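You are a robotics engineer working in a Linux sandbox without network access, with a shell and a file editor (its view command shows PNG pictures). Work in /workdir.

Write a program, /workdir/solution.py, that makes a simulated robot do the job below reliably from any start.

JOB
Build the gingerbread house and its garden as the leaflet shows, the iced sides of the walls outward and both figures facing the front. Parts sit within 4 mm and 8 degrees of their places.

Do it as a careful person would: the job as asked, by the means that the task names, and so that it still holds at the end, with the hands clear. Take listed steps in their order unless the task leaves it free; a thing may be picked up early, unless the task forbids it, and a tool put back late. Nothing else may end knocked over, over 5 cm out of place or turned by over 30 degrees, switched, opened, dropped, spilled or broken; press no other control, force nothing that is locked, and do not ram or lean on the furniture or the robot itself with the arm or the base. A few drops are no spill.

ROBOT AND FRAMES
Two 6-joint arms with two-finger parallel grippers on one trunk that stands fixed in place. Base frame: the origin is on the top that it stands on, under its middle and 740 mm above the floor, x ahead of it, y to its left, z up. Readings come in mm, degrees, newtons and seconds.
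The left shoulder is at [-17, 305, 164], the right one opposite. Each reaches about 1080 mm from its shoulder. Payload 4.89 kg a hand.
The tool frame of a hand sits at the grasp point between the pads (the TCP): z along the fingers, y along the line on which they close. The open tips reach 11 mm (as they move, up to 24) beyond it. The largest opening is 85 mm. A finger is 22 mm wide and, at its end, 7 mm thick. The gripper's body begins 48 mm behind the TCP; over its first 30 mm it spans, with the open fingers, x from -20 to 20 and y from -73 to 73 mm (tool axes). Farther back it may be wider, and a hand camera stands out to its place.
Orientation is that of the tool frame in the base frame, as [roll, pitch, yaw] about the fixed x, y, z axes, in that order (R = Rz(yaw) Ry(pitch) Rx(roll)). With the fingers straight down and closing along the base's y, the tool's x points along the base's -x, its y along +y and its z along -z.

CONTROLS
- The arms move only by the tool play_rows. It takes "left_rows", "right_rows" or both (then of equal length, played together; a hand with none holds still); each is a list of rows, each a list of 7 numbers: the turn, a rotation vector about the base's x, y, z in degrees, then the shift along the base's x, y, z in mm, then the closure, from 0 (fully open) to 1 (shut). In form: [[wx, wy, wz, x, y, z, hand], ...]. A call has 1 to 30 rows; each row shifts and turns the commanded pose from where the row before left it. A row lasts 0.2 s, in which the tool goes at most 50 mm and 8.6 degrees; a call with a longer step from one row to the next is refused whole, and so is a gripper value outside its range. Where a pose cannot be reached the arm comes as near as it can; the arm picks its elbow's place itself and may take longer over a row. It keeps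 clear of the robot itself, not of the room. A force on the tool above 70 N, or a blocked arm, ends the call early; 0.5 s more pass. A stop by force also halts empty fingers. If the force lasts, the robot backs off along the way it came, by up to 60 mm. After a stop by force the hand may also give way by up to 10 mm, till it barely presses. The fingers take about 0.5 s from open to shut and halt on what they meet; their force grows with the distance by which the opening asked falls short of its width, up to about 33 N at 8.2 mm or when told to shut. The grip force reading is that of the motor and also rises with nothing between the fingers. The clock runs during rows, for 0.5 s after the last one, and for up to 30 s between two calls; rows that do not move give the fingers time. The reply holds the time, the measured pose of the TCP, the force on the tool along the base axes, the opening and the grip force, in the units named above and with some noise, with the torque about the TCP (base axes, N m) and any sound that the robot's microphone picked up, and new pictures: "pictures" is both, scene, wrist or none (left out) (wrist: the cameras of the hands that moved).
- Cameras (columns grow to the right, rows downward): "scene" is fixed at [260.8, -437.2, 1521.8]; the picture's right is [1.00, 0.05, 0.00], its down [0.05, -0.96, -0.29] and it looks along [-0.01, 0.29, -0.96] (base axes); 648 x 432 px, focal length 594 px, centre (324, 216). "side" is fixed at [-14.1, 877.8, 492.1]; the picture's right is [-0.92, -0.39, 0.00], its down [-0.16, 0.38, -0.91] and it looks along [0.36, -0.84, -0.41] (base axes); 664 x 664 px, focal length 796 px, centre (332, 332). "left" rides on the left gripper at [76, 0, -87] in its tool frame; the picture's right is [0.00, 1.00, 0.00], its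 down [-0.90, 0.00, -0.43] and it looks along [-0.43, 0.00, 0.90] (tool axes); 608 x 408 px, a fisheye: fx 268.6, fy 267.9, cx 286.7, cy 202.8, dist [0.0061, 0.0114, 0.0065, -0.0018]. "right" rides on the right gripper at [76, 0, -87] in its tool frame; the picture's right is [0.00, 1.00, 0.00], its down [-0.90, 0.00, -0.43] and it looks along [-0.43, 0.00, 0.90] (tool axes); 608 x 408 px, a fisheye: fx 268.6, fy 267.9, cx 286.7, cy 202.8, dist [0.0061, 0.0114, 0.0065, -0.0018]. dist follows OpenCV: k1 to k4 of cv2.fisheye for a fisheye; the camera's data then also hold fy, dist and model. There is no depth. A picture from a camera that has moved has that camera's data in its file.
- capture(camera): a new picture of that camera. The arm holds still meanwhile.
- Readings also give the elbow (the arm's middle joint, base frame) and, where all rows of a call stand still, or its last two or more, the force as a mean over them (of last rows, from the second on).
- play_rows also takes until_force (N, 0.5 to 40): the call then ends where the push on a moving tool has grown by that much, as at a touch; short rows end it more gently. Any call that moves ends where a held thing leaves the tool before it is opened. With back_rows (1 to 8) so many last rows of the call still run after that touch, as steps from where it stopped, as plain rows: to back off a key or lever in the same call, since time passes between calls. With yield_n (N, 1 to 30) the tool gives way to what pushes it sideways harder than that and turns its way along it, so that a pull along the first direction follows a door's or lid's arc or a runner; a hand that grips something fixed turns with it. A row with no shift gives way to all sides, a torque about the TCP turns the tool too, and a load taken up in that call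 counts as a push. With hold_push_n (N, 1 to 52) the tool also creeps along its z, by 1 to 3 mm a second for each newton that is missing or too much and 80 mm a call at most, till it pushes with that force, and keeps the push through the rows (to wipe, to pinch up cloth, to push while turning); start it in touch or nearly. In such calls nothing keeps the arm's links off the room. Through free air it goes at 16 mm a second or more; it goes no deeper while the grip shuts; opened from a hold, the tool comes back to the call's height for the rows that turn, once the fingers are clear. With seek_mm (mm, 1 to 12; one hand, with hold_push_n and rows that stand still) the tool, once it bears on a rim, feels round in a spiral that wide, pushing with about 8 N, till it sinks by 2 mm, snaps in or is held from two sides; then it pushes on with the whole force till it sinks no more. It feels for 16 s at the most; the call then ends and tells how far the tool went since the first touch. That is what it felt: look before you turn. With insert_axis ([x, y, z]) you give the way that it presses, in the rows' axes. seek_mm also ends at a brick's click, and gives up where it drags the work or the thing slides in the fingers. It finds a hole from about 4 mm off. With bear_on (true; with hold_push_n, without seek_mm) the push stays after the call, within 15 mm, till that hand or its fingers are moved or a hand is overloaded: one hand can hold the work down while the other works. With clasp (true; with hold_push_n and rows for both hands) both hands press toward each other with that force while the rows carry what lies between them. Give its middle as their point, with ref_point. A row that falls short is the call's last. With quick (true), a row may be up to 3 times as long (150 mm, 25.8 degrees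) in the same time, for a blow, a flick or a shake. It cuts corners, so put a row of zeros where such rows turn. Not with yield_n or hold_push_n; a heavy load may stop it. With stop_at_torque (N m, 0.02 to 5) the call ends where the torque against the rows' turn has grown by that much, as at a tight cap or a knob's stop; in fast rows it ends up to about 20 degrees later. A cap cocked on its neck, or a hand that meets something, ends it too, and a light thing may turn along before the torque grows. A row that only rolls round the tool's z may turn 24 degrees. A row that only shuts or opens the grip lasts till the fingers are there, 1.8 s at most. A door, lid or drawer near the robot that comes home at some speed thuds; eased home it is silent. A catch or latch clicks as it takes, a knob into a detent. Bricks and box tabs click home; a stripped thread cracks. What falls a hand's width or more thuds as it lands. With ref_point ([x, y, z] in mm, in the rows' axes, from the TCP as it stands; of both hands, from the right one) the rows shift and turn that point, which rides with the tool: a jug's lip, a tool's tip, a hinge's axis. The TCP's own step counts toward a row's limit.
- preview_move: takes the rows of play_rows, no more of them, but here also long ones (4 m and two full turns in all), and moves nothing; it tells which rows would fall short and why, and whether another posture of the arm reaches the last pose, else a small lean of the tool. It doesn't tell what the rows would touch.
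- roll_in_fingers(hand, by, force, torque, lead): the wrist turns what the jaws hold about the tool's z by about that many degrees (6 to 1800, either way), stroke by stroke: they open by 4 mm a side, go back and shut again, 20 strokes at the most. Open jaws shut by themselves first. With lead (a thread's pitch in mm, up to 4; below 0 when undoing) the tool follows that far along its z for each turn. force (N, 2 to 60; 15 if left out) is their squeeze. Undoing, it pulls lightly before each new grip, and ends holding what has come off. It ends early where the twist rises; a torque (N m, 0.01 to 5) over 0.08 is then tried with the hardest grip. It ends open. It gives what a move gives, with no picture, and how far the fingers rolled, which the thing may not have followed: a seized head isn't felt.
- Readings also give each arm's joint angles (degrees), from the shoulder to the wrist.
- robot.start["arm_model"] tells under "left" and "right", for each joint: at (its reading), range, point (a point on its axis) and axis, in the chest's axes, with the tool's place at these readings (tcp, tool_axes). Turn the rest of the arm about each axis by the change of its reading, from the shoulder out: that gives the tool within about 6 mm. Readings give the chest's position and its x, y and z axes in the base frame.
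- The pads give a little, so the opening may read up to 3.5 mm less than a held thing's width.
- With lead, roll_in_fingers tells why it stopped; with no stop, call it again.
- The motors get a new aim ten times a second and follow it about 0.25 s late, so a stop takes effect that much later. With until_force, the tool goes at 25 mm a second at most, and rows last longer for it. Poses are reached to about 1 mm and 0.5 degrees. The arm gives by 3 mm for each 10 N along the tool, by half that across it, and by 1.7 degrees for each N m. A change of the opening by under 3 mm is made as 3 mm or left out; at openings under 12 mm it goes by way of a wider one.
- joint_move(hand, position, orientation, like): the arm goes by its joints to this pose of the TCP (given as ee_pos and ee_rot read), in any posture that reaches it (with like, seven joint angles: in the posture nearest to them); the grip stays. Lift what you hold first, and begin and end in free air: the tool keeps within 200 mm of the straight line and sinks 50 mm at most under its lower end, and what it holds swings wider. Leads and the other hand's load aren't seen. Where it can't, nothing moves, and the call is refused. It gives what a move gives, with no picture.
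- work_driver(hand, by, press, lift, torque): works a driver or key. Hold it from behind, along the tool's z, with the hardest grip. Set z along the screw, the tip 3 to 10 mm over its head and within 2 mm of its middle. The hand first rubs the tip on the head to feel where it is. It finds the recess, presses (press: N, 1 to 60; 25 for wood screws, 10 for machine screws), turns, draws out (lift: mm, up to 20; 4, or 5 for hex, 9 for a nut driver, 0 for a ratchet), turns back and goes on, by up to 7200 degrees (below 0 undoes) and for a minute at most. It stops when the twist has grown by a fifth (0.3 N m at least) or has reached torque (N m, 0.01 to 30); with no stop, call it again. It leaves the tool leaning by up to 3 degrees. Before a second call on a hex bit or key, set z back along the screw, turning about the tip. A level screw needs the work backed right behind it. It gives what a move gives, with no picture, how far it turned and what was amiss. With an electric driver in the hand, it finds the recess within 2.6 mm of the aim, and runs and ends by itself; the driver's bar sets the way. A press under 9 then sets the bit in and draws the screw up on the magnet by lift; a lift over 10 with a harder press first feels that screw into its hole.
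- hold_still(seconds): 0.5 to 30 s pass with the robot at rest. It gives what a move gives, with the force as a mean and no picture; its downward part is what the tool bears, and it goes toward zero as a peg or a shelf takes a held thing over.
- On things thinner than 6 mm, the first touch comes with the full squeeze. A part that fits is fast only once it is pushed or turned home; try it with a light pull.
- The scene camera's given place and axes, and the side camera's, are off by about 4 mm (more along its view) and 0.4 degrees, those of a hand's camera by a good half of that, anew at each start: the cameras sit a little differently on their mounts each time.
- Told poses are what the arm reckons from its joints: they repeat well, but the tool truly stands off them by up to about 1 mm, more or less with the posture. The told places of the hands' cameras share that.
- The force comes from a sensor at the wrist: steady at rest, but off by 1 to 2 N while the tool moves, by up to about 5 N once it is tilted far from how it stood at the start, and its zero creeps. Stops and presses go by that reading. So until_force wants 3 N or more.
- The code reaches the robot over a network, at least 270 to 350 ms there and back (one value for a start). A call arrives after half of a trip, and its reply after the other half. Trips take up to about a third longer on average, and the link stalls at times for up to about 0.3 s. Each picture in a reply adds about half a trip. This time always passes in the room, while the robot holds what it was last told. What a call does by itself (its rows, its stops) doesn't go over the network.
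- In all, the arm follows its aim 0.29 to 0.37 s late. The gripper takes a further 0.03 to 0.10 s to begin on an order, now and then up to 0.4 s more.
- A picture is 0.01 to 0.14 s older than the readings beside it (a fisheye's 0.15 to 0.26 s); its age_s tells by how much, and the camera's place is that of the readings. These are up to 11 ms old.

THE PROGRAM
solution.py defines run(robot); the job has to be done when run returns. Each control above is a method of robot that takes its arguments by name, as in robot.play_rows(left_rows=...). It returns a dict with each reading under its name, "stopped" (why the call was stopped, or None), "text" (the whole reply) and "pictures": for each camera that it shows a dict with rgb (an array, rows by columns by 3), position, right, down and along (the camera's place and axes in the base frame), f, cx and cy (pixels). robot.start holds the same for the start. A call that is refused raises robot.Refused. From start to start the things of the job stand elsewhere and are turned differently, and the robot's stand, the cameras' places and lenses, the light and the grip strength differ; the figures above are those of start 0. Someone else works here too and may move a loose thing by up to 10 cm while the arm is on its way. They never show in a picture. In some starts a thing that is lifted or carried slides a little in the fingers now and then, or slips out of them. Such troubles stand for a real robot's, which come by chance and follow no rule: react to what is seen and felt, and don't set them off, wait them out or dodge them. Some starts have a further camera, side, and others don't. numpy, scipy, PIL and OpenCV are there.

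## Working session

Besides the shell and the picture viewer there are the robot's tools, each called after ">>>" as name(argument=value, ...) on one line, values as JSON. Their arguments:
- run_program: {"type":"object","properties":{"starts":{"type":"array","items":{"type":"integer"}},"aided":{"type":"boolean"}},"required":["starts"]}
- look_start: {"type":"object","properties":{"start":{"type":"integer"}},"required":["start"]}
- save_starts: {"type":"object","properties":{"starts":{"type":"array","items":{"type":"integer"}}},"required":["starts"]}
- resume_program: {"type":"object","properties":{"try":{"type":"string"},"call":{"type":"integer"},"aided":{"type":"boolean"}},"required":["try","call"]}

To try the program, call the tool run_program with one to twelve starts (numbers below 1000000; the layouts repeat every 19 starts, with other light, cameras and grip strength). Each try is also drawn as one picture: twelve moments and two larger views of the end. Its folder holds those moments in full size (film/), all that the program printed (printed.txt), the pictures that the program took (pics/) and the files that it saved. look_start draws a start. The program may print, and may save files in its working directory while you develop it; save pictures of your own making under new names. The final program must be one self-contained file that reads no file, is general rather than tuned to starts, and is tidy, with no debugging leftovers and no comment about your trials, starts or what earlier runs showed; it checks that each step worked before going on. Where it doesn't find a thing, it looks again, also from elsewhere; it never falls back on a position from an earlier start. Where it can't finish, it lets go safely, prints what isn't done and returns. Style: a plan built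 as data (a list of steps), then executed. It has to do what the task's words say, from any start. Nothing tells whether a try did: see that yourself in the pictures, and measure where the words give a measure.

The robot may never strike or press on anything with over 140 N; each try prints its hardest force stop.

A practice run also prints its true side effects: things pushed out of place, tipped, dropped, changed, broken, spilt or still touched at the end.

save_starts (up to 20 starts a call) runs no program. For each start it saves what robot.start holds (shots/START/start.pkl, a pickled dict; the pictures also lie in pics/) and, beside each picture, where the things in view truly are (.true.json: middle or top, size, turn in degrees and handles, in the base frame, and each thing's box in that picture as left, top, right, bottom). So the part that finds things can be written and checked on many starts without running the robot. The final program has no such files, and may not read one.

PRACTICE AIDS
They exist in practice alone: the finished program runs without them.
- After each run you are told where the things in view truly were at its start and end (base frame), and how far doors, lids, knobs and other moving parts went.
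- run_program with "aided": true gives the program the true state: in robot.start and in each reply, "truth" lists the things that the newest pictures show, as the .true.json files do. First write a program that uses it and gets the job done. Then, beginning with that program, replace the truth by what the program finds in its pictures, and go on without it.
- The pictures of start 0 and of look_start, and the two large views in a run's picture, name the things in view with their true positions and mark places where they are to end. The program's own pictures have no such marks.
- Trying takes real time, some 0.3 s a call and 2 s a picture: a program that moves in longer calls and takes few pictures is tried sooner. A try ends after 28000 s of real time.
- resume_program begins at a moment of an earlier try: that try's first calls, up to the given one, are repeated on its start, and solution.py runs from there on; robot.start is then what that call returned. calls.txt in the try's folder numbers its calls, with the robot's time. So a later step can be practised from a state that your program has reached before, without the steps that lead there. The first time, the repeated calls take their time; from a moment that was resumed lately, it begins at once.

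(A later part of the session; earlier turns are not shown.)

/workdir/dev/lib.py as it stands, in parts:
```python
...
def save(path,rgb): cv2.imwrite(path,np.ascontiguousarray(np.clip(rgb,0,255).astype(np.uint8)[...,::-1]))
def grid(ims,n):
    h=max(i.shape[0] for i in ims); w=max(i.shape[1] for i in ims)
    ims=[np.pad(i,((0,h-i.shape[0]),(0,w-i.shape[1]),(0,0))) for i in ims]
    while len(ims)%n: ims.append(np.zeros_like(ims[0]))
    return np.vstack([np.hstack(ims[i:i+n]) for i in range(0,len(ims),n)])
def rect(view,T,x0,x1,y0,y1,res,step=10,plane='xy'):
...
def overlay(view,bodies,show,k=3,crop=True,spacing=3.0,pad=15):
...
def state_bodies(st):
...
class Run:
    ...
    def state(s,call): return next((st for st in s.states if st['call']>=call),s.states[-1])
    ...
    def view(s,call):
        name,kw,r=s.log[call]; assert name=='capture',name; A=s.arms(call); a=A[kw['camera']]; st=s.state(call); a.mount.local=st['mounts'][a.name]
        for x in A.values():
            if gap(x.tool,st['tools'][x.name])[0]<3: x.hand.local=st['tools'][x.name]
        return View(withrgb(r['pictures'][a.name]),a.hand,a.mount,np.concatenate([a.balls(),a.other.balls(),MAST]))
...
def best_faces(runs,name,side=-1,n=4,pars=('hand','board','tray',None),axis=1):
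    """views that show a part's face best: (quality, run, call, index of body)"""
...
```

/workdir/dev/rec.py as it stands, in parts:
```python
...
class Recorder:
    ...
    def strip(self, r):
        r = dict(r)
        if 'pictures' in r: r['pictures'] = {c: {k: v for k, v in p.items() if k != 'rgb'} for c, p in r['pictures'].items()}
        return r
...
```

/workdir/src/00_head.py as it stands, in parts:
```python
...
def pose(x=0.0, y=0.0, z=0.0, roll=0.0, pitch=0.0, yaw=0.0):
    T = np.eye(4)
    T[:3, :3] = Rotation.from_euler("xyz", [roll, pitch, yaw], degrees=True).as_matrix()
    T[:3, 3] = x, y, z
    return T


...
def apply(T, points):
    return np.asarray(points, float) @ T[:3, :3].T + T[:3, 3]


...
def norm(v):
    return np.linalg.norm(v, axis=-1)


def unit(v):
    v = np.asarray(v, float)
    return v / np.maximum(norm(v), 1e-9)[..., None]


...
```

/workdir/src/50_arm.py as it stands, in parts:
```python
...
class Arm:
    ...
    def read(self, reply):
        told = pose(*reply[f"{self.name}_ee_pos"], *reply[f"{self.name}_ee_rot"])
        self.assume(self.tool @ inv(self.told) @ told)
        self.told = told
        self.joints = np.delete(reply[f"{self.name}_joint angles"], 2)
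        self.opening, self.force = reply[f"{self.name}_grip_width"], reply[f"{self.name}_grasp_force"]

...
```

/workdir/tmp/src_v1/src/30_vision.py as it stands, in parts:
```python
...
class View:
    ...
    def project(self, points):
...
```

View /workdir/tmp/a.png

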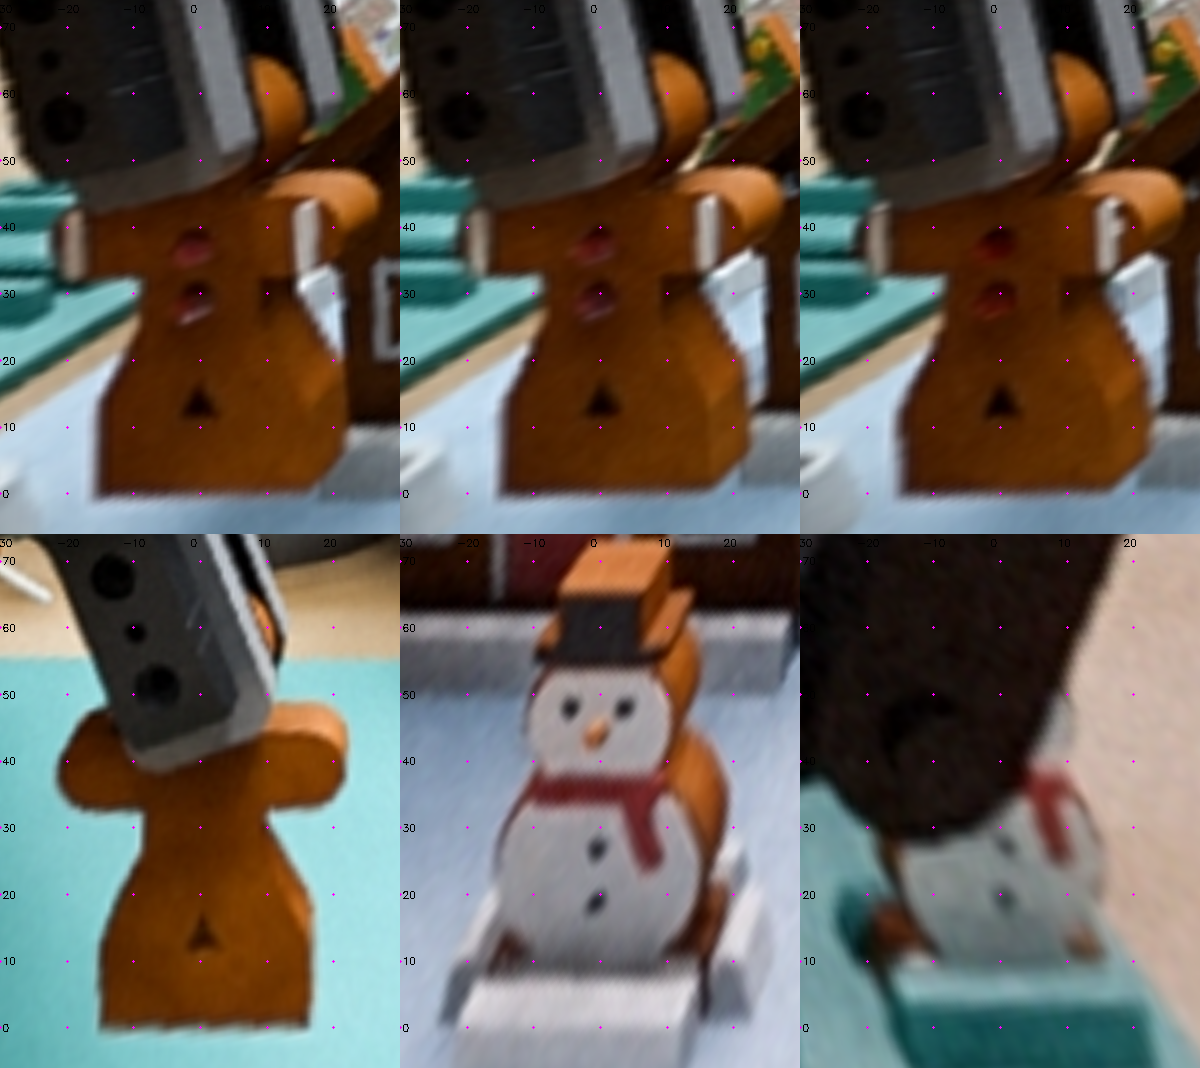

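```bash
cd /workdir && export OMP_NUM_THREADS=1; cat > dev/d4.py <<'EOF'
exec(open('/workdir/dev/lib.py').read())
runs=[Run(n) for n in('012_start11','012_start17','012_start12','012_start3')]
ims=[]
for name,side,n in (('forked tree half',-1,1),('forked tree half',1,1),('pointed tree half',-1,1),('pointed tree half',1,1)):
    for q,R,c,k in best_faces(runs,name,side,n,pars=('hand',)):
        v=R.view(c); T=R.state(c)['bodies'][k][1]; print(name,R.dir[-7:],c,round(q,2),R.state(c)['bodies'][k][2])
        ims.append(rect(v,T@pose(y=3.5*side),-33,33,-4,80,0.2,10,'xz'))
im2=[]
for name,side,n in (('forked tree half',-1,1),('pointed tree half',-1,1),('gingerbread man',-1,1)):
    for q,R,c,k in best_faces(runs,name,side,n,pars=('board',)):
        v=R.view(c); T=R.state(c)['bodies'][k][1]; print(name,R.dir[-7:],c,round(q,2),R.state(c)['bodies'][k][2])
        ims.append(rect(v,T@pose(y=3.5*side),-33,33,-4,80,0.2,10,'xz'))
for q,R,c,k in best_faces(runs,'fence',-1,1)+best_faces(runs,'fence',1,1):
        v=R.view(c); T=R.state(c)['bodies'][k][1]; print('fence',R.dir[-7:],c,round(q,2))
        im2.append(rect(v,T@pose(y=3.5*(-1,1)[len(im2)]),-41,41,-4,46,0.25,10,'xz'))
ims.append(np.vstack(im2))
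save('/workdir/tmp/a.png',grid(ims,4))
EOF
python3 dev/d4.py
```

```text
forked tree half start11 422 0.24 hand
forked tree half _start3 455 0.26 hand
pointed tree half start17 327 0.22 hand
pointed tree half start17 301 0.22 hand
forked tree half start17 306 0.17 board
pointed tree half start11 555 0.19 board
gingerbread man start11 505 0.17 board
fence start17 155 0.1
fence start11 566 0.45
```

View /workdir/tmp/a.png

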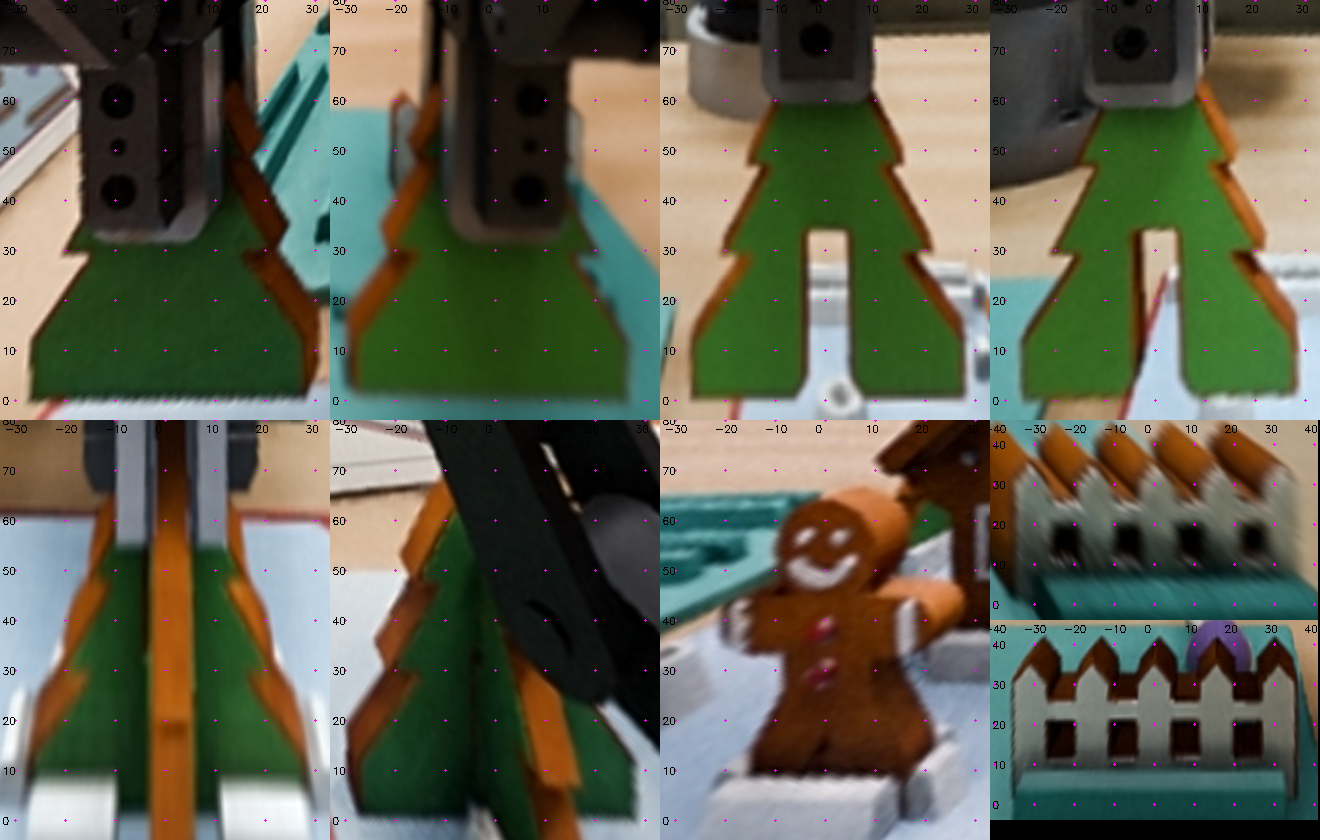

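```bash
cd /workdir && export OMP_NUM_THREADS=1; cat > dev/d5.py <<'EOF'
exec(open('/workdir/dev/lib.py').read())
runs=[Run(n) for n in('012_start11','012_start17','012_start12','012_start3')]
ims=[]
def closeups(name,pars,n,box,res):
    out=[]
    for R in runs:
        for c,(nm,kw,r) in enumerate(R.log):
            if nm!='capture': continue
            st=R.state(c)
            if not 0<=st['call']-c<=3: continue
            p=r['pictures'][kw['camera']]; eye=np.array(p['position'])
            for k,(bn,T,par) in enumerate(st['bodies']):
                if name in bn and par in pars and unit(T[:3,3]-eye)@p['along']>0.75: out.append((norm(T[:3,3]-eye),R,c,k))
    out=sorted(out,key=lambda o:o[0]); res_=[]
    for d,R,c,k in out[:n*2:2]:
        v=R.view(c); B=state_bodies(R.state(c)); im=overlay(v,B,[B[k]],k=3,pad=25); s=min(1,330/max(im.shape[:2])); print(name,R.dir[-7:],c,round(d)); res_.append(cv2.resize(im,None,fx=s,fy=s,interpolation=cv2.INTER_AREA))
    return res_
ims+=closeups('stick',('hand',),2,0,0)+closeups('stick',('board',),2,0,0)
R=runs[0]
for c in (544,546,549,551,552,554,555,558,559,572,575,577,579,580,583,584):
    if R.log[c][0]=='capture' and len(ims)<16:
        v=R.view(c); B=state_bodies(R.state(c)); b=[x for x in B if ('orange' if c<560 else 'purple') in x.name][0]; px=v.project(apply(b.world,[0,0,-20]))
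        im=overlay(v,B,[b],k=3,crop=False); x,y=np.clip((px*3).astype(int)-165,0,None); ims.append(im[y:y+330,x:x+330]); print(c,R.log[c][1],end=' ')
save('/workdir/tmp/a.png',grid(ims,4))
EOF
python3 dev/d5.py
```

```text
stick start12 260 130
stick start17 227 130
stick start17 329 136
stick start11 547 149
552 {'camera': 'left'} 555 {'camera': 'left'} 559 {'camera': 'left'} 575 {'camera': 'right'} 577 {'camera': 'right'} 579 {'camera': 'left'} 580 {'camera': 'right'} 583 {'camera': 'left'} 584 {'camera': 'right'} 
```

View /workdir/tmp/a.png

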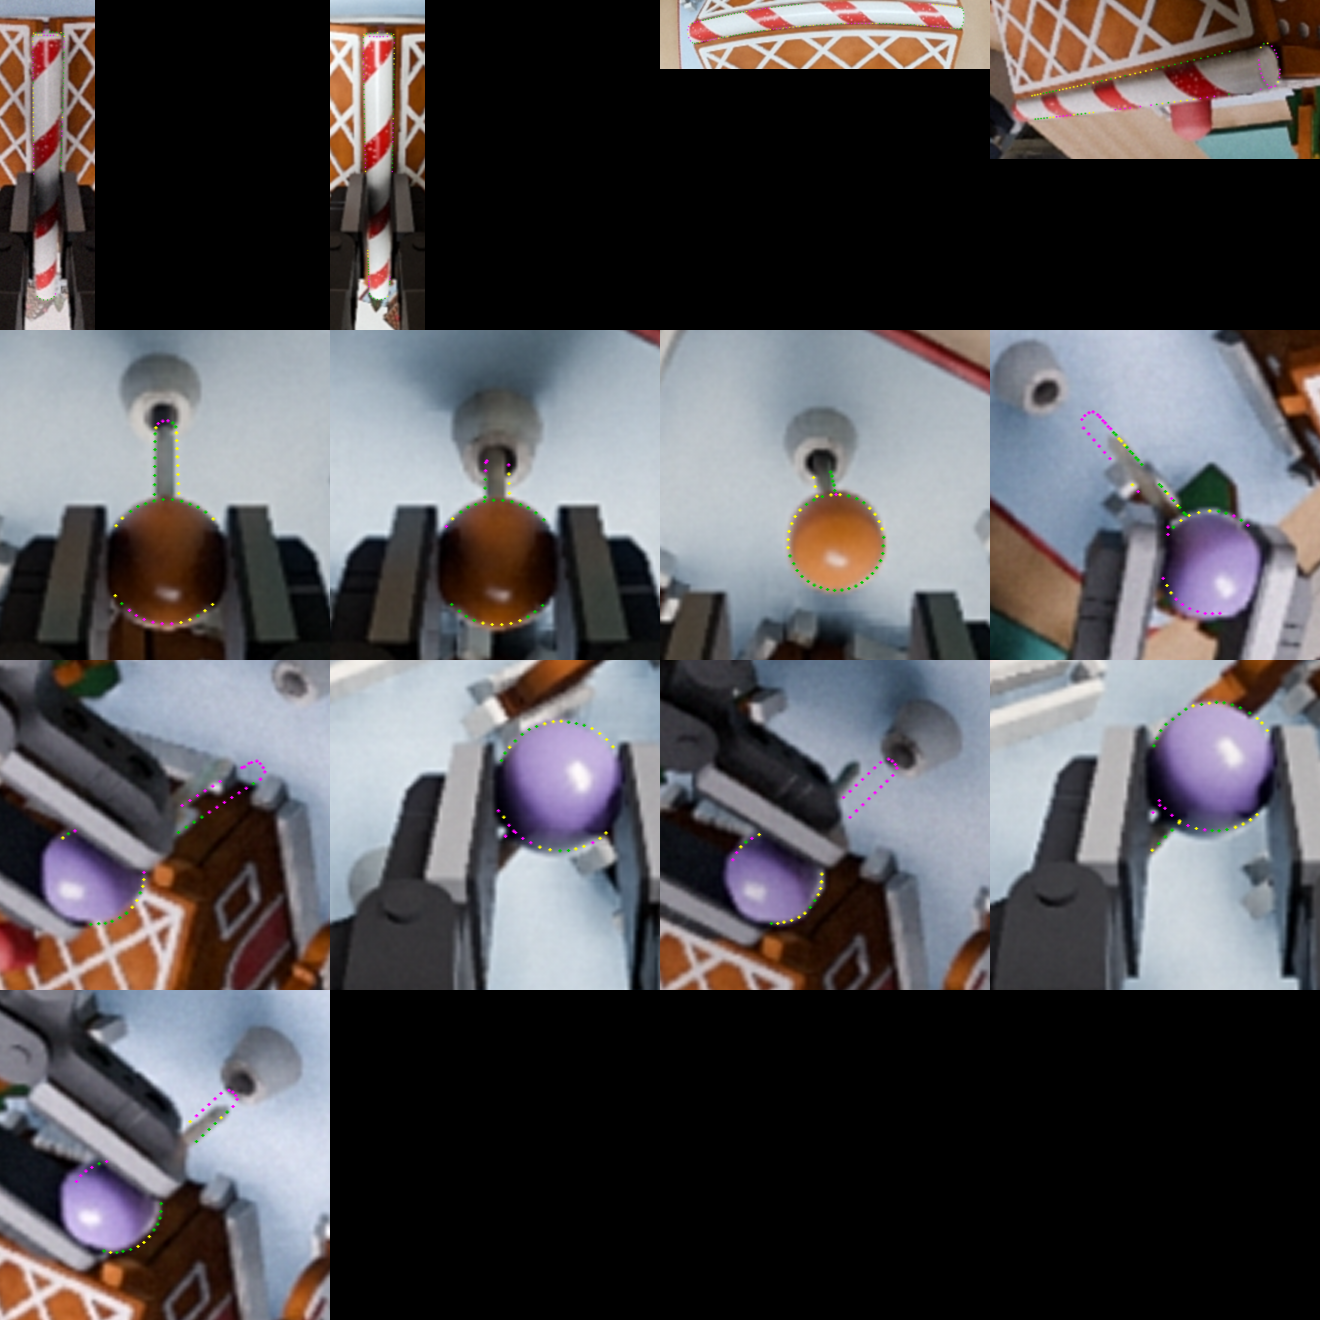

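```bash
cd /workdir && cat > dev/shares.py <<'EOF'
import sys,re,glob,collections,numpy as np
D=collections.defaultdict(list)
for f in glob.glob(f'/workdir/runs/{sys.argv[1]}/log.txt'):
    L=open(f).read().splitlines()
    for i,l in enumerate(L):
        if '   fit ' in l:
            nxt=L[i+1]; ctx='held' if ' held' in nxt or 'sit in' in nxt else 'placed' if 'placed' in nxt or 'stay' in nxt else 'pick'
            for j,m in enumerate(re.finditer(r'([a-z][a-z ]+) (\d\.\d\d)/(\d+) (\[?)',l.split('fit',1)[1])):
                if int(m[3])>15: D[m[1].strip(),ctx if m[4] else 'nb'].append(float(m[2]))
for k in sorted({k for k,_ in D}):
    print(f'{k:20s}',' | '.join(f'{c} n{len(D[k,c])} {np.percentile(D[k,c],[0,10,50]).round(2)}' for c in('pick','held','placed','nb') if D[k,c]))
EOF
python3 dev/shares.py '012*'; sed -n '/^\[185 /,/^\[204 /p' runs/012_start3/log.txt | cut -c1-170; python3 - <<'EOF'
import json
print([t for t in json.load(open('/workdir/shots/11/pics/000_scene.true.json')) if 'lolli' in t['name'] or 'man' in t['name'] or 'fence' in t['name']][:4])
EOF
```

```text
board                pick n8 [0.12 0.58 0.8 ] | held n180 [0.7  0.78 0.85] | placed n43 [0.74 0.8  0.86]
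candy stick          pick n8 [0.71 0.72 0.76] | held n13 [0.36 0.37 0.5 ] | placed n3 [0.64 0.64 0.65] | nb n15 [0.38 0.4  0.53]
forked tree half     pick n12 [0.75 0.79 0.82] | held n18 [0.63 0.66 0.72] | placed n6 [0.72 0.72 0.77] | nb n37 [0.57 0.63 0.72]
gable                pick n17 [0.76 0.79 0.86] | held n24 [0.69 0.71 0.82] | placed n8 [0.64 0.71 0.8 ] | nb n262 [0.22 0.43 0.65]
gingerbread man      pick n8 [0.56 0.59 0.64] | held n26 [0.37 0.4  0.5 ] | placed n4 [0.52 0.54 0.62] | nb n8 [0.57 0.58 0.6 ]
orange lollipop      pick n2 [0.72 0.72 0.72] | held n3 [0.63 0.64 0.66] | placed n1 [0.76 0.76 0.76]
pointed tree half    pick n8 [0.89 0.89 0.9 ] | held n12 [0.67 0.68 0.7 ] | placed n4 [0.7  0.7  0.72] | nb n20 [0.51 0.56 0.62]
purple lollipop      pick n3 [0.36 0.46 0.86] | held n3 [0.51 0.52 0.55]
roof panel           pick n26 [0.75 0.84 0.94] | held n38 [0.76 0.79 0.83] | placed n8 [0.87 0.87 0.9 ] | nb n126 [0.67 0.72 0.83]
snowman              pick n2 [0.74 0.74 0.74] | held n3 [0.46 0.47 0.51] | placed n1 [0.52 0.52 0.52] | nb n4 [0.67 0.67 0.67]
tray                 pick n96 [0.54 0.64 0.74]
wall                 pick n16 [0.73 0.77 0.87] | held n40 [0.53 0.61 0.75] | placed n8 [0.67 0.73 0.84] | nb n138 [0.18 0.34 0.62]
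[185 p70 t480]    fit 2 board 0.85/1600 [-0.2 -0.1  0.  -0.  -0.  -0. ]; roof panel 0.87/1844 [-0.7  0.5 -0.1  0.  -0.4 -0.7]; gable 0.66/112 ; wall 0.60/99 ; gable 0.28/
[185 p70 t480]   placed left roof panel off by [-0.7  0.5 -0.1  0.  -0.4 -0.7]
[185 p70 t480] STEP right roof panel 0
[185 p70 t480]   pick left roof panel [243.4 390.5   7.2  -0.4  -0.1  90. ] tool in part [ -3.8  -2.2  36.5 180.  -12.   30. ]
[190 p71 t499]    fit 1 tray 0.72/538 [ 0.1  0.6 -0.  -0.   0.  -0. ]; roof panel 0.83/934 [-0.9 -0.   0.4 -0.1  0.2  0.1] cpu 0.3
[192 p72 t502]    fit 2 tray 0.68/1058 [-0.1  0.  -0.  -0.   0.  -0. ]; roof panel 0.85/1987 [-0.  -0.   0.5  0.1 -0.  -0. ] cpu 0.6
[194 p72 t508]    felt [0.1, 2.2, 0.6]
[195 p72 t510]    grip 13.9 -> 13.7 0.1
[197 p72 t514]    grip 13.9 -> 13.7 0.1
[199 p72 t518]    grip 13.85 -> 13.7 0.0
[201 p72 t521]    grip 13.85 -> 13.7 0.0
[203 p72 t525]    grip 13.1 -> 12.6 0.1
[204 p72 t526] SETBACK the fingers did not get hold of the roof panelTraceback (most recent call last):
  File "<stdin>", line 2, in <module>
TypeError: string indices must be integers, not 'str'
```

```bash
cd /workdir; ls; wc -l src/*.py dev/*.py; cat dev/build.sh; cat src/00_head.py src/10_solid.py
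```

```text
__pycache__
dev
pics
runs
shots
solution.py
src
start0
tmp
    83 src/00_head.py
   123 src/10_solid.py
   169 src/20_kit.py
   128 src/25_plan.py
   251 src/30_vision.py
   133 src/35_search.py
   142 src/40_robot.py
   267 src/50_arm.py
   179 src/60_scene.py
   250 src/70_work.py
     7 dev/a1.py
    10 dev/a10.py
    14 dev/a11.py
    10 dev/a2.py
    12 dev/a3.py
    10 dev/a4.py
     9 dev/a5.py
     8 dev/a6.py
    23 dev/a7.py
     8 dev/a8.py
    10 dev/a9.py
    78 dev/base.py
    64 dev/boardfit.py
    14 dev/c.py
    22 dev/calib0.py
     7 dev/d1.py
    14 dev/d2.py
    14 dev/d3.py
    17 dev/d4.py
    24 dev/d5.py
    24 dev/explore1.py
    38 dev/explore2.py
    49 dev/fake.py
    21 dev/kin0.py
   179 dev/lib.py
    23 dev/p1.py
    24 dev/prev0.py
    75 dev/rec.py
    11 dev/shares.py
     9 dev/short.py
    10 dev/survey0.py
    12 dev/t1.py
    21 dev/t10.py
    32 dev/t11.py
    18 dev/t12.py
    21 dev/t13.py
    11 dev/t14.py
    18 dev/t15.py
     7 dev/t16.py
    13 dev/t17.py
     5 dev/t18.py
    15 dev/t19.py
    18 dev/t2.py
    25 dev/t3.py
    19 dev/t4.py
    27 dev/t5.py
     9 dev/t6.py
    18 dev/t7.py
    20 dev/t8.py
    29 dev/t9.py
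    13 dev/util.py
    32 dev/why.py
  2946 total
#!/bin/bash
# usage: build.sh [extra files...]   (no args: the final program)
cd /workdir; cat src/*.py "$@" > solution.py; python3 -m py_compile solution.py && wc -l solution.py
import collections
import functools
import itertools
import math
from dataclasses import dataclass

import cv2
import numpy as np
from scipy.spatial import ConvexHull
from scipy.spatial.transform import Rotation

# ----------------------------------------------------------------------------
# Poses (4 x 4 matrices, mm and degrees)
# ----------------------------------------------------------------------------


def pose(x=0.0, y=0.0, z=0.0, roll=0.0, pitch=0.0, yaw=0.0):
    T = np.eye(4)
    T[:3, :3] = Rotation.from_euler("xyz", [roll, pitch, yaw], degrees=True).as_matrix()
    T[:3, 3] = x, y, z
    return T


def twisted(twist):
    """The pose of a shift and a rotation vector."""
    T = np.eye(4)
    T[:3, :3] = Rotation.from_rotvec(twist[3:], degrees=True).as_matrix()
    T[:3, 3] = twist[:3]
    return T


def twist_of(T):
    return np.r_[T[:3, 3], Rotation.from_matrix(T[:3, :3]).as_rotvec(degrees=True)]


def inv(T):
    out = np.eye(4)
    out[:3, :3] = T[:3, :3].T
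    out[:3, 3] = -T[:3, :3].T @ T[:3, 3]
    return out


def apply(T, points):
    return np.asarray(points, float) @ T[:3, :3].T + T[:3, 3]


def shifted(T, shift):
    out = T.copy()
    out[:3, 3] += shift
    return out


def raised(poses, height):
    return pose(z=height) @ poses


def backed(tools, distance):
    return tools @ pose(z=-distance)


def norm(v):
    return np.linalg.norm(v, axis=-1)


def unit(v):
    v = np.asarray(v, float)
    return v / np.maximum(norm(v), 1e-9)[..., None]


def gap(A, B):
    """Distance and angle between two poses."""
    twist = twist_of(inv(A) @ B)
    return norm(twist[:3]), norm(twist[3:])


def tilt_of(tools):
    return np.degrees(np.arccos(np.clip(-tools[..., 2, 2], -1, 1)))


UP = np.array([0.0, 0.0, 1.0])
FINGERS_DOWN = pose(pitch=180)


# ----------------------------------------------------------------------------
# Shapes, made of coloured convex solids
# ----------------------------------------------------------------------------

WOOD = (210, 182, 150)
TEAL = (135, 188, 185)
BISCUIT = (188, 110, 45)
SNOW = (206, 216, 230)
ICING = (238, 235, 232)
RED = (215, 90, 95)
GREEN = (70, 135, 45)
YELLOW = (235, 190, 60)
ORANGE = (235, 142, 65)
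PURPLE = (170, 140, 220)
PAPER = (200, 197, 194)
BLACK = (45, 43, 43)
ROOM = (150, 155, 160)


class Solid:
    def __init__(self, points, colour, hard=True):
        self.points, self.colour, self.hard = np.asarray(points, float), colour, hard
        hull = ConvexHull(self.points)
        self.planes, face = np.unique(hull.equations.round(4) + 0.0, axis=0, return_inverse=True)
        face = face.ravel()
        self.edges = np.array([
            [*np.delete(hull.simplices[i], k), face[i], face[j]]
            for i, around in enumerate(hull.neighbors) for k, j in enumerate(around)
            if i < j and face[i] != face[j]])
        self.low, self.high = self.points.min(0), self.points.max(0)


class Shape:
    def __init__(self, solids, symmetries=np.eye(4)[None]):
        self.solids, self.symmetries = solids, symmetries
        self.ends = np.concatenate([s.points[s.edges[:, :2]] for s in solids])
        self.sides = np.concatenate([s.planes[s.edges[:, 2:], :3] for s in solids])
        self.lows = np.array([s.low for s in solids])
        self.highs = np.array([s.high for s in solids])
        self.low, self.high = self.lows.min(0), self.highs.max(0)
        self.middle, self.radius = (self.low + self.high) / 2, norm(self.high - self.low) / 2

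    def balls(self):
        """Small balls along the edges."""
        edges = np.concatenate([s.points[s.edges[:, :2]] for s in self.solids if s.hard])
        points = np.concatenate([np.linspace(a, b, int(norm(b - a) / 4) + 2) for a, b in edges])
        _, first = np.unique(np.round(points / 6), axis=0, return_index=True)
        return np.c_[points[first], np.full(len(first), 0.5)]

    def alike(self, A, B, distance, angle):
        """Whether the shape lies much the same in both poses."""
        traces = np.einsum("sij,ij->s", (A @ self.symmetries)[:, :3, :3], B[:3, :3])
        return (norm(apply(A, self.middle) - apply(B, self.middle)) < distance
                and traces.max() > 1 + 2 * math.cos(math.radians(angle)))

    def squashed(self, axis, share):
        squash = np.eye(3) - share * np.outer(axis, axis)
        solids = [Solid(self.middle + (s.points - self.middle) @ squash, s.colour, s.hard) for s in self.solids]
        return Shape(solids, self.symmetries)

    def cast(self, origin, rays):
        """Depth, face normal and colour where each ray first meets the shape."""
        depth = np.full(len(rays), np.inf)
        normal, colour = np.zeros((len(rays), 3)), np.zeros((len(rays), 3))
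        origin = np.broadcast_to(origin, rays.shape)
        slope = 1 / np.where(np.abs(rays) < 1e-9, 1e-9, rays)

        def crossing(index, low, high):
            a, b = (low - origin[index]) * slope[index], (high - origin[index]) * slope[index]
            near, far = np.minimum(a, b).T, np.maximum(a, b).T
            leave = np.minimum(np.minimum(far[0], far[1]), far[2])
            return index[(np.maximum(np.maximum(near[0], near[1]), near[2]) <= leave) & (leave > 0)]

        inside = crossing(np.arange(len(rays)), self.low, self.high)
        for solid in self.solids if len(inside) else ():
            index = crossing(inside, solid.low, solid.high)
            if not len(index):
                continue
            rate = rays[index] @ solid.planes[:, :3].T
            rate[np.abs(rate) < 1e-9] = 1e-9
            t = -(origin[index] @ solid.planes[:, :3].T + solid.planes[:, 3]) / rate
            entries = np.where(rate < 0, t, -np.inf)
            enter = entries.max(1)
            hit = (enter < np.where(rate > 0, t, np.inf).min(1)) & (enter > 0) & (enter < depth[index])
            depth[index[hit]] = enter[hit]
            normal[index[hit]] = solid.planes[entries.argmax(1)[hit], :3]
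            colour[index[hit]] = solid.colour
        return depth, normal, colour


def block(xs, ys, zs, colour):
    return Solid(list(itertools.product(xs, ys, zs)), colour)


def slab(outline, ys, colour, hard=True):
    """An outline in x and z, drawn out along y."""
    return Solid([(x, y, z) for x, z in outline for y in ys], colour, hard)


def layer(outline, zs, colour, hard=True):
    """An outline in x and y, drawn out along z."""
    return Solid([(x, y, z) for x, y in outline for z in zs], colour, hard)


def lathe(profile, colour, at=np.eye(4), sides=16):
    """A profile of (radius, z) pairs, turned about z."""
    turn = np.arange(sides) * 2 * np.pi / sides
    return Solid(apply(at, [(r * np.cos(a), r * np.sin(a), z) for r, z in profile for a in turn]), colour)


def arc(x, y, radius, first, last, count=7):
    return [(x + radius * np.cos(a), y + radius * np.sin(a)) for a in np.radians(np.linspace(first, last, count))]


def mirrored(outline):
    return [(-x, z) for x, z in outline]


def symmetric(outline):
    return list(outline) + mirrored(outline)
```

```bash
cd /workdir; cat src/20_kit.py src/25_plan.py
```

```text
# ----------------------------------------------------------------------------
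# The kit. A flat part's frame lies at the middle of its foot, z up, its iced side toward -y
# ----------------------------------------------------------------------------

THICKNESS = 7.0
TRAY_TOP = 8.0
BOARD_TOP = 12.0
RAIL_TOP = 22.0
SOCKET_TOP = 26.0
BALL_RADIUS = 10.5
BALL_HEIGHT = 47.5
STICK_RADIUS = 5.0
GUMDROP_RADIUS = 8.3
ROOF_PITCH = 40.0
FRONT = (-4.1, -3.4)


def spins(count):
    return np.array([pose(yaw=yaw) for yaw in np.arange(count) * 360 / count])


def box(x0, x1, z0, z1):
    return [(x0, z0), (x1, z0), (x1, z1), (x0, z1)]


def both_sides(*outlines):
    return [*outlines, *map(mirrored, outlines)]


def inset(outline, by):
    points = np.array(outline, float)
    points = points[ConvexHull(points).vertices]
    normals = unit(np.roll(points, -1, 0) - points)[:, ::-1] * [1, -1]
    before = np.roll(normals, 1, 0)
    return points - by * (normals + before) / (1 + (normals * before).sum(1))[:, None]


def biscuit(outlines, coat=None, piping=()):
    """A flat part: its convex pieces, a coat of icing on both sides, and what is piped on its front."""
    solids = [slab(outline, (-THICKNESS / 2, THICKNESS / 2), BISCUIT) for outline in outlines]
    if coat:
        solids += [slab(inset(outline, 0.9), (-3.7, 3.7), coat, hard=False) for outline in outlines]
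    for level, (outline, colour) in enumerate(piping):
        solids.append(slab(outline, (FRONT[0] - 0.02 * level, FRONT[1]), colour, hard=False))
    return Shape(solids, spins(2 if coat else 1))


def gable_shape():
    door = [arc(0, 35.6, radius, 0, 180) + [(-radius, 14), (radius, 14)] for radius in (14.5, 11.6)]
    piping = [(door[0], ICING), (door[1], RED), (arc(0, 72, 10.5, 0, 330, 12), ICING)]
    piping += [(outline, ICING) for outline in both_sides(box(22.9, 41.6, 25.4, 45.2))]
    piping += [(outline, BISCUIT) for outline in both_sides(box(25.9, 38.6, 28.4, 42.2))]
    pieces = [symmetric([(50, 0), (50, 62), (0, 104)]),
              *both_sides([(49, 42), (59, 47.8), (62.3, 51.7), (49, 62.9)],
                          [(59, 47.8), (66.5, 55.7), (62.4, 59.1), (55.8, 51.3)])]
    return biscuit(pieces, piping=piping)


def wall_shape():
    piping = [(outline, ICING) for outline in both_sides(box(8.3, 31.7, 20.3, 45.7))]
    piping += [(outline, YELLOW) for outline in both_sides(box(11.3, 28.7, 23.3, 42.7))]
    return biscuit([box(-44, 44, 0, 56)], piping=piping)


def forked_shape():
    return biscuit([symmetric([(28, 0), (28, 12), (14.6, 32.6)]),
                    *both_sides([(4.1, 29.6), (21.4, 29.6), (10.6, 50), (4.1, 50)],
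                                [(4.1, 48), (15.4, 48), (8.8, 60), (6, 60), (4.1, 57)])], GREEN)


def pointed_shape():
    return biscuit([symmetric([(15.4, 48), (0, 76)]), box(-9, 9, 33.4, 51),
                    *both_sides([(6, 0), (28, 0), (28, 12), (14.6, 32.6), (4.1, 32.6), (4.1, 3)],
                                [(4.1, 29.6), (21.4, 29.6), (10.6, 50), (4.1, 50)])], GREEN)


def fence_shape():
    pickets = [[(x - 4.5, 0), (x + 4.5, 0), (x + 4.5, 31), (x, 36), (x - 4.5, 31)] for x in np.arange(-2, 3) * 15.75]
    return biscuit([box(-36, 36, 0, 11), box(-36, 36, 21, 26), *pickets], ICING)


def snowman_shape():
    rounds = [box(-16, 16, 0, 12), arc(0, 23, 16, 0, 340, 18), arc(0, 45, 11.3, 0, 330, 12)]
    hat = [box(-11.5, 11.5, 53.5, 57.5), box(-8, 8, 55, 66)]
    piping = [(inset(outline, 0.9), ICING) for outline in rounds] + [(inset(outline, 0.9), BLACK) for outline in hat]
    return biscuit(rounds + hat, piping=piping + [(box(-9.5, 9.5, 35, 39), RED)])


def man_shape():
    return biscuit([box(-16, 16, 0, 12), symmetric([(15, 12), (9, 30), (9, 46)]), arc(0, 54, 10, 0, 330, 12),
                    symmetric([(20, 35), (21.5, 39), (20, 44), (5, 45)])])


def roof_shape():
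    solids = [block((-62, 62), (-37.5, 37.5), (0, THICKNESS), BISCUIT),
              lathe([(GUMDROP_RADIUS, THICKNESS), (GUMDROP_RADIUS, 17.5), (6.8, 20.6), (4.4, 23)], RED)]
    strips = [box(-59.8, 59.8, s * 31.8, s * 35.3) for s in (-1, 1)]
    strips += [box(s * 56.3, s * 59.8, -33, 33) for s in (-1, 1)]
    for slope, offset in itertools.product((-1, 1), np.arange(-3, 4) * 25.0):
        ends = max(-57.5, offset - 33), min(57.5, offset + 33)
        strips.append([(x + d, slope * (x - d - offset)) for x in ends for d in (-1.2, 1.2)])
    solids += [layer(strip, (THICKNESS - 0.1, THICKNESS + 1), ICING, hard=False) for strip in strips]
    return Shape(solids, spins(2))


def stick_shape():
    return Shape([lathe([(STICK_RADIUS, -60), (STICK_RADIUS, 60)], ICING, pose(pitch=90))], spins(2))


def lollipop_shape(colour):
    """Its frame lies at the middle of the ball, with the stick along -z."""
    return Shape([lathe(arc(0, 0, BALL_RADIUS + 0.1, -80, 80, 9), colour),
                  lathe([(2.3, -BALL_HEIGHT), (2.3, -9)], ICING, sides=12)], spins(72))


def rail(at, span, clear, foot, top, colour):
    """A rail along x, `clear` away from the axis on its +y side, with a lead-in at its top."""
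    profile = [(0, foot), (0, top - 2), (2, top), (5.2, top), (7, foot)]
    return Solid(apply(at, [(x, clear + y, z) for y, z in profile for x in span]), colour)


def groove(at, span, clear, foot, top, colour):
    return [rail(at, span, clear, foot, top, colour),
            rail(at @ pose(yaw=180), [-x for x in span], clear, foot, top, colour)]


def board_shape():
    """Its frame lies under its middle, with x to the right and the front toward -y."""
    icing = BOARD_TOP, RAIL_TOP, ICING

    def stops(at, half):
        return groove(at @ pose(yaw=90), (-3.4, 3.4), half + 0.7, *icing)

    corners = [arc(x * 129, y * 94, 12, a, a + 90, 5) for x, y, a in ((1, 1, 0), (-1, 1, 90), (-1, -1, 180), (1, -1, 270))]
    solids = [block((-145, 145), (-110, 110), (0, 8.6), RED), layer(sum(corners, []), (8, BOARD_TOP + 0.3), SNOW)]
    for at in (pose(0, -12.5), pose(0, 84.5, yaw=180)):
        solids += [rail(at, (-34, 34), 3.8, *icing), rail(at @ pose(yaw=180), (-50, 50), 3.8, *icing), *stops(at, 50)]
    for at, half in ((pose(-34, -58), 16), (pose(40, -58), 16), (pose(-96, -90), 36), (pose(96, -90), 36)):
        solids += groove(at, (-half, half), 3.8, *icing) + stops(at, half)
    for side in (-1, 1):
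        tree = pose(side * 108, 52, yaw=90)
        solids += groove(pose(side * 46.5, 36, yaw=90), (-32, 32), 3.8, *icing) + stops(tree, 28)
        solids += groove(tree, (10.2, 26), 3.8, *icing) + groove(tree, (-26, -10.2), 3.8, *icing)
        solids.append(lathe([(10, BOARD_TOP), (7.1, SOCKET_TOP)], ICING, pose(side * 108, -34)))
    return Shape(solids)


# Middle and half length of the right tray's racks; the left tray is its mirror image.
RACKS = {"gable": (-42, 92, 40), "wall": (-64, 46, 35), "forked": (20, 46, 27.7), "pointed": (70, 92, 27.7),
         "figure": (82, 46, 17.5), "fence": (66, -58, 31.6)}


def tray_shape(side):
    solids = [block((-113.4 * side, 109.6 * side), (-107.5, 107.5), (0, TRAY_TOP), TEAL),
              lathe([(10, TRAY_TOP), (6.6, 21)], TEAL, pose(side * 73.4, -5.5))]
    for x, y, half in RACKS.values():
        solids += groove(pose(side * x, y), (-half, half), 3.9, TRAY_TOP, 18.2, TEAL)
    for x in (-77, 3) if side > 0 else ():
        solids += groove(pose(x, 2), (-4, 4), 5.5, TRAY_TOP, 14, TEAL)
    return Shape(solids)


def leaflet_shape():
    """The leaflet on its stand. Its frame lies at the middle of its lower edge."""
    card = Solid([(x, y + back, z) for x in (-211.5, 211.5) for y, z in ((0, 0), (149, 263.5)) for back in (0, 3)], PAPER)
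    ribs = [Solid([(x + d, y, z) for d in (-1, 1) for y, z in ((5, 0), (120, 205), (175, 0))], PAPER) for x in (-150, 150)]
    return Shape([card, block((-210.5, 210.5), (3, 192), (0, 2), PAPER), *ribs])


# ----------------------------------------------------------------------------
# The kinds of parts, and the plan that the leaflet shows
# ----------------------------------------------------------------------------


def finger_reach(opening):
    """How far the fingertips stand beyond the tool's origin."""
    return 24 - 13 * ((opening - 13) / 72) ** 2


@dataclass(frozen=True, eq=False)
class Grasp:
    """A tool pose in the part's frame, and how much it is disliked."""
    tool: np.ndarray
    cost: float = 0.0


def pinches(depth, spots, tilts, arounds=(0,), offsets=(0,), cost=0.0):
    """Grasps from the part's top. The pads meet it at one of the (x, z) spots, `depth` behind their tips."""
    return [Grasp(pose(x, 0, z, pitch=tilt, yaw=around) @ pose(yaw=flip) @ FINGERS_DOWN
                  @ pose(offset, 0, depth - finger_reach(15)), cost + 0.3 * rank + abs(offset) / 10)
            for rank, (x, z) in enumerate(spots)
            for tilt, around, flip, offset in itertools.product(tilts, arounds, (0, 180), offsets)]


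@dataclass(frozen=True, eq=False)
class Kind:
    name: str
    shape: Shape
    width: float  # between the pads
    squeeze: float  # by how much less the opening is asked: enough to hold it, too little to dent it
    grasps: list
    rests: list  # the poses in which it can rest on the table
    play: tuple  # how far it may be off where it rests
    slide: tuple  # how far it may be off in the fingers
    round: bool = False  # whether it is held by a ball

    def grasps_at(self, world):
        """The grasps for a part in this pose. A ball is taken from above, however its stick points."""
        if not self.round:
            return self.grasps
        level = inv(world) @ pose(*world[:3, 3])
        grasps = [Grasp(level @ grasp.tool, grasp.cost) for grasp in self.grasps]
        return [grasp for grasp in grasps if abs(grasp.tool[2, 1]) < 0.65]


def flat_kind(name, shape, *spots):
    rests = [pose(), pose(z=THICKNESS / 2, roll=90), pose(z=THICKNESS / 2, roll=-90)]
    grasps = pinches(9, spots, np.arange(-60, 61, 12))
    return Kind(name, shape, THICKNESS, 0.6, grasps, rests, (3, 2, 1, 1.5, 1.5, 3), (6, 0.5, 4, 0.8, 5, 0.8))


def lollipop_kind(name, colour):
    grasps = pinches(6, [(0, 0)], np.arange(0, 61, 10), np.arange(0, 360, 15), (0, -4, 4))
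    rests = [pose(z=BALL_RADIUS, roll=80), pose(z=BALL_HEIGHT)]
    return Kind(name, lollipop_shape(colour), 2 * BALL_RADIUS, 2.5, grasps, rests,
                (4, 4, 4, 7, 7, 0), (2, 2, 2, 8, 8, 0), round=True)


GABLE = flat_kind("gable", gable_shape(), (0, 87), (0, 93))
WALL = flat_kind("wall", wall_shape(), (0, 45), (0, 49))
FORKED = flat_kind("forked tree half", forked_shape(), (0, 47), (0, 51))
POINTED = flat_kind("pointed tree half", pointed_shape(), (0, 71), (0, 72))
MAN = flat_kind("gingerbread man", man_shape(), (0, 54), (0, 59), (-5, 59), (5, 59))
SNOWMAN = flat_kind("snowman", snowman_shape(), (0, 54), (0, 60), (-5, 60), (5, 60))
FENCE = flat_kind("fence", fence_shape(), (0, 26), (0, 30))
ROOF = Kind("roof panel", roof_shape(), 2 * GUMDROP_RADIUS, 2.7,
            pinches(5, [(0, 14.5)], [0], np.arange(0, 180, 15))
            + pinches(3, [(0, 16)], (12, 24), np.arange(0, 360, 15), cost=1.5)
            + pinches(2, [(0, 16)], [36], np.arange(0, 360, 15), (-4, 4), cost=3),
            [pose()], (4, 4, 2, 1.5, 1.5, 4), (2, 2, 2, 4, 4, 5))
STICK = Kind("candy stick", stick_shape(), 2 * STICK_RADIUS, 2.0,
             pinches(3, [(0, 0), (15, 0), (-15, 0)], (0, -6, 6)),
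             [pose(z=STICK_RADIUS)], (4, 4, 2, 0, 2, 4), (5, 0.7, 1.5, 0, 5, 1))
ORANGE_LOLLIPOP = lollipop_kind("orange lollipop", ORANGE)
PURPLE_LOLLIPOP = lollipop_kind("purple lollipop", PURPLE)


@dataclass(frozen=True, eq=False)
class Step:
    name: str
    kind: Kind
    place: np.ndarray  # the part's pose on the board
    way: tuple  # the poses that it passes on its way there; it is let go in the last


def slotted(name, kind, x, y, yaw=0, drop=RAIL_TOP - BOARD_TOP, height=0):
    """A step in which the part goes straight down, the last `drop` mm of it between other things."""
    place = pose(x, y, BOARD_TOP + height, yaw=yaw)
    return Step(name, kind, place, (raised(place, drop + 6), raised(place, -0.5)))


def walling(name, side):
    """A step in which a wall comes down askew between the gables, is turned square, and goes into its rails."""
    place = pose(46.5 * side, 36, BOARD_TOP, yaw=90 * side)
    askew = place @ pose(y=18, yaw=25)
    return Step(name, WALL, place, (raised(askew, 103), raised(askew, 14), raised(place, 14), raised(place, -0.5)))


def roofing(name, yaw):
    """A step in which a panel is laid on the gables a little too far up, and then drawn down to their hooks."""
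    notch = pose(0, 36, BOARD_TOP, yaw=yaw) @ pose(58.4, 0, 55, pitch=ROOF_PITCH)
    place = notch @ pose(-37.5, yaw=90)
    return Step(name, ROOF, place, tuple(place @ pose(0, y, z) for y, z in ((2.5, 13), (2.5, 2.5), (1, 0.5))))


RIDGE = pose(0, 36, 122, yaw=90)
PLAN = [
    slotted("back gable", GABLE, 0, 84.5, yaw=180),
    slotted("front gable", GABLE, 0, -12.5),
    walling("left wall", -1),
    walling("right wall", 1),
    roofing("left roof panel", 180),
    roofing("right roof panel", 0),
    Step("candy stick", STICK, RIDGE, (raised(RIDGE, 12), raised(RIDGE, 3.5))),
    slotted("left forked tree half", FORKED, -108, 52, yaw=-90),
    slotted("right forked tree half", FORKED, 108, 52, yaw=90),
    slotted("left pointed tree half", POINTED, -108, 52, drop=60),
    slotted("right pointed tree half", POINTED, 108, 52, drop=60),
    slotted("gingerbread man", MAN, -34, -58),
    slotted("snowman", SNOWMAN, 40, -58),
    slotted("orange lollipop", ORANGE_LOLLIPOP, -108, -34, drop=SOCKET_TOP - BOARD_TOP, height=BALL_HEIGHT),
    slotted("purple lollipop", PURPLE_LOLLIPOP, 108, -34, drop=SOCKET_TOP - BOARD_TOP, height=BALL_HEIGHT),
    slotted("left fence", FENCE, -96, -90),
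    slotted("right fence", FENCE, 96, -90),
]
```

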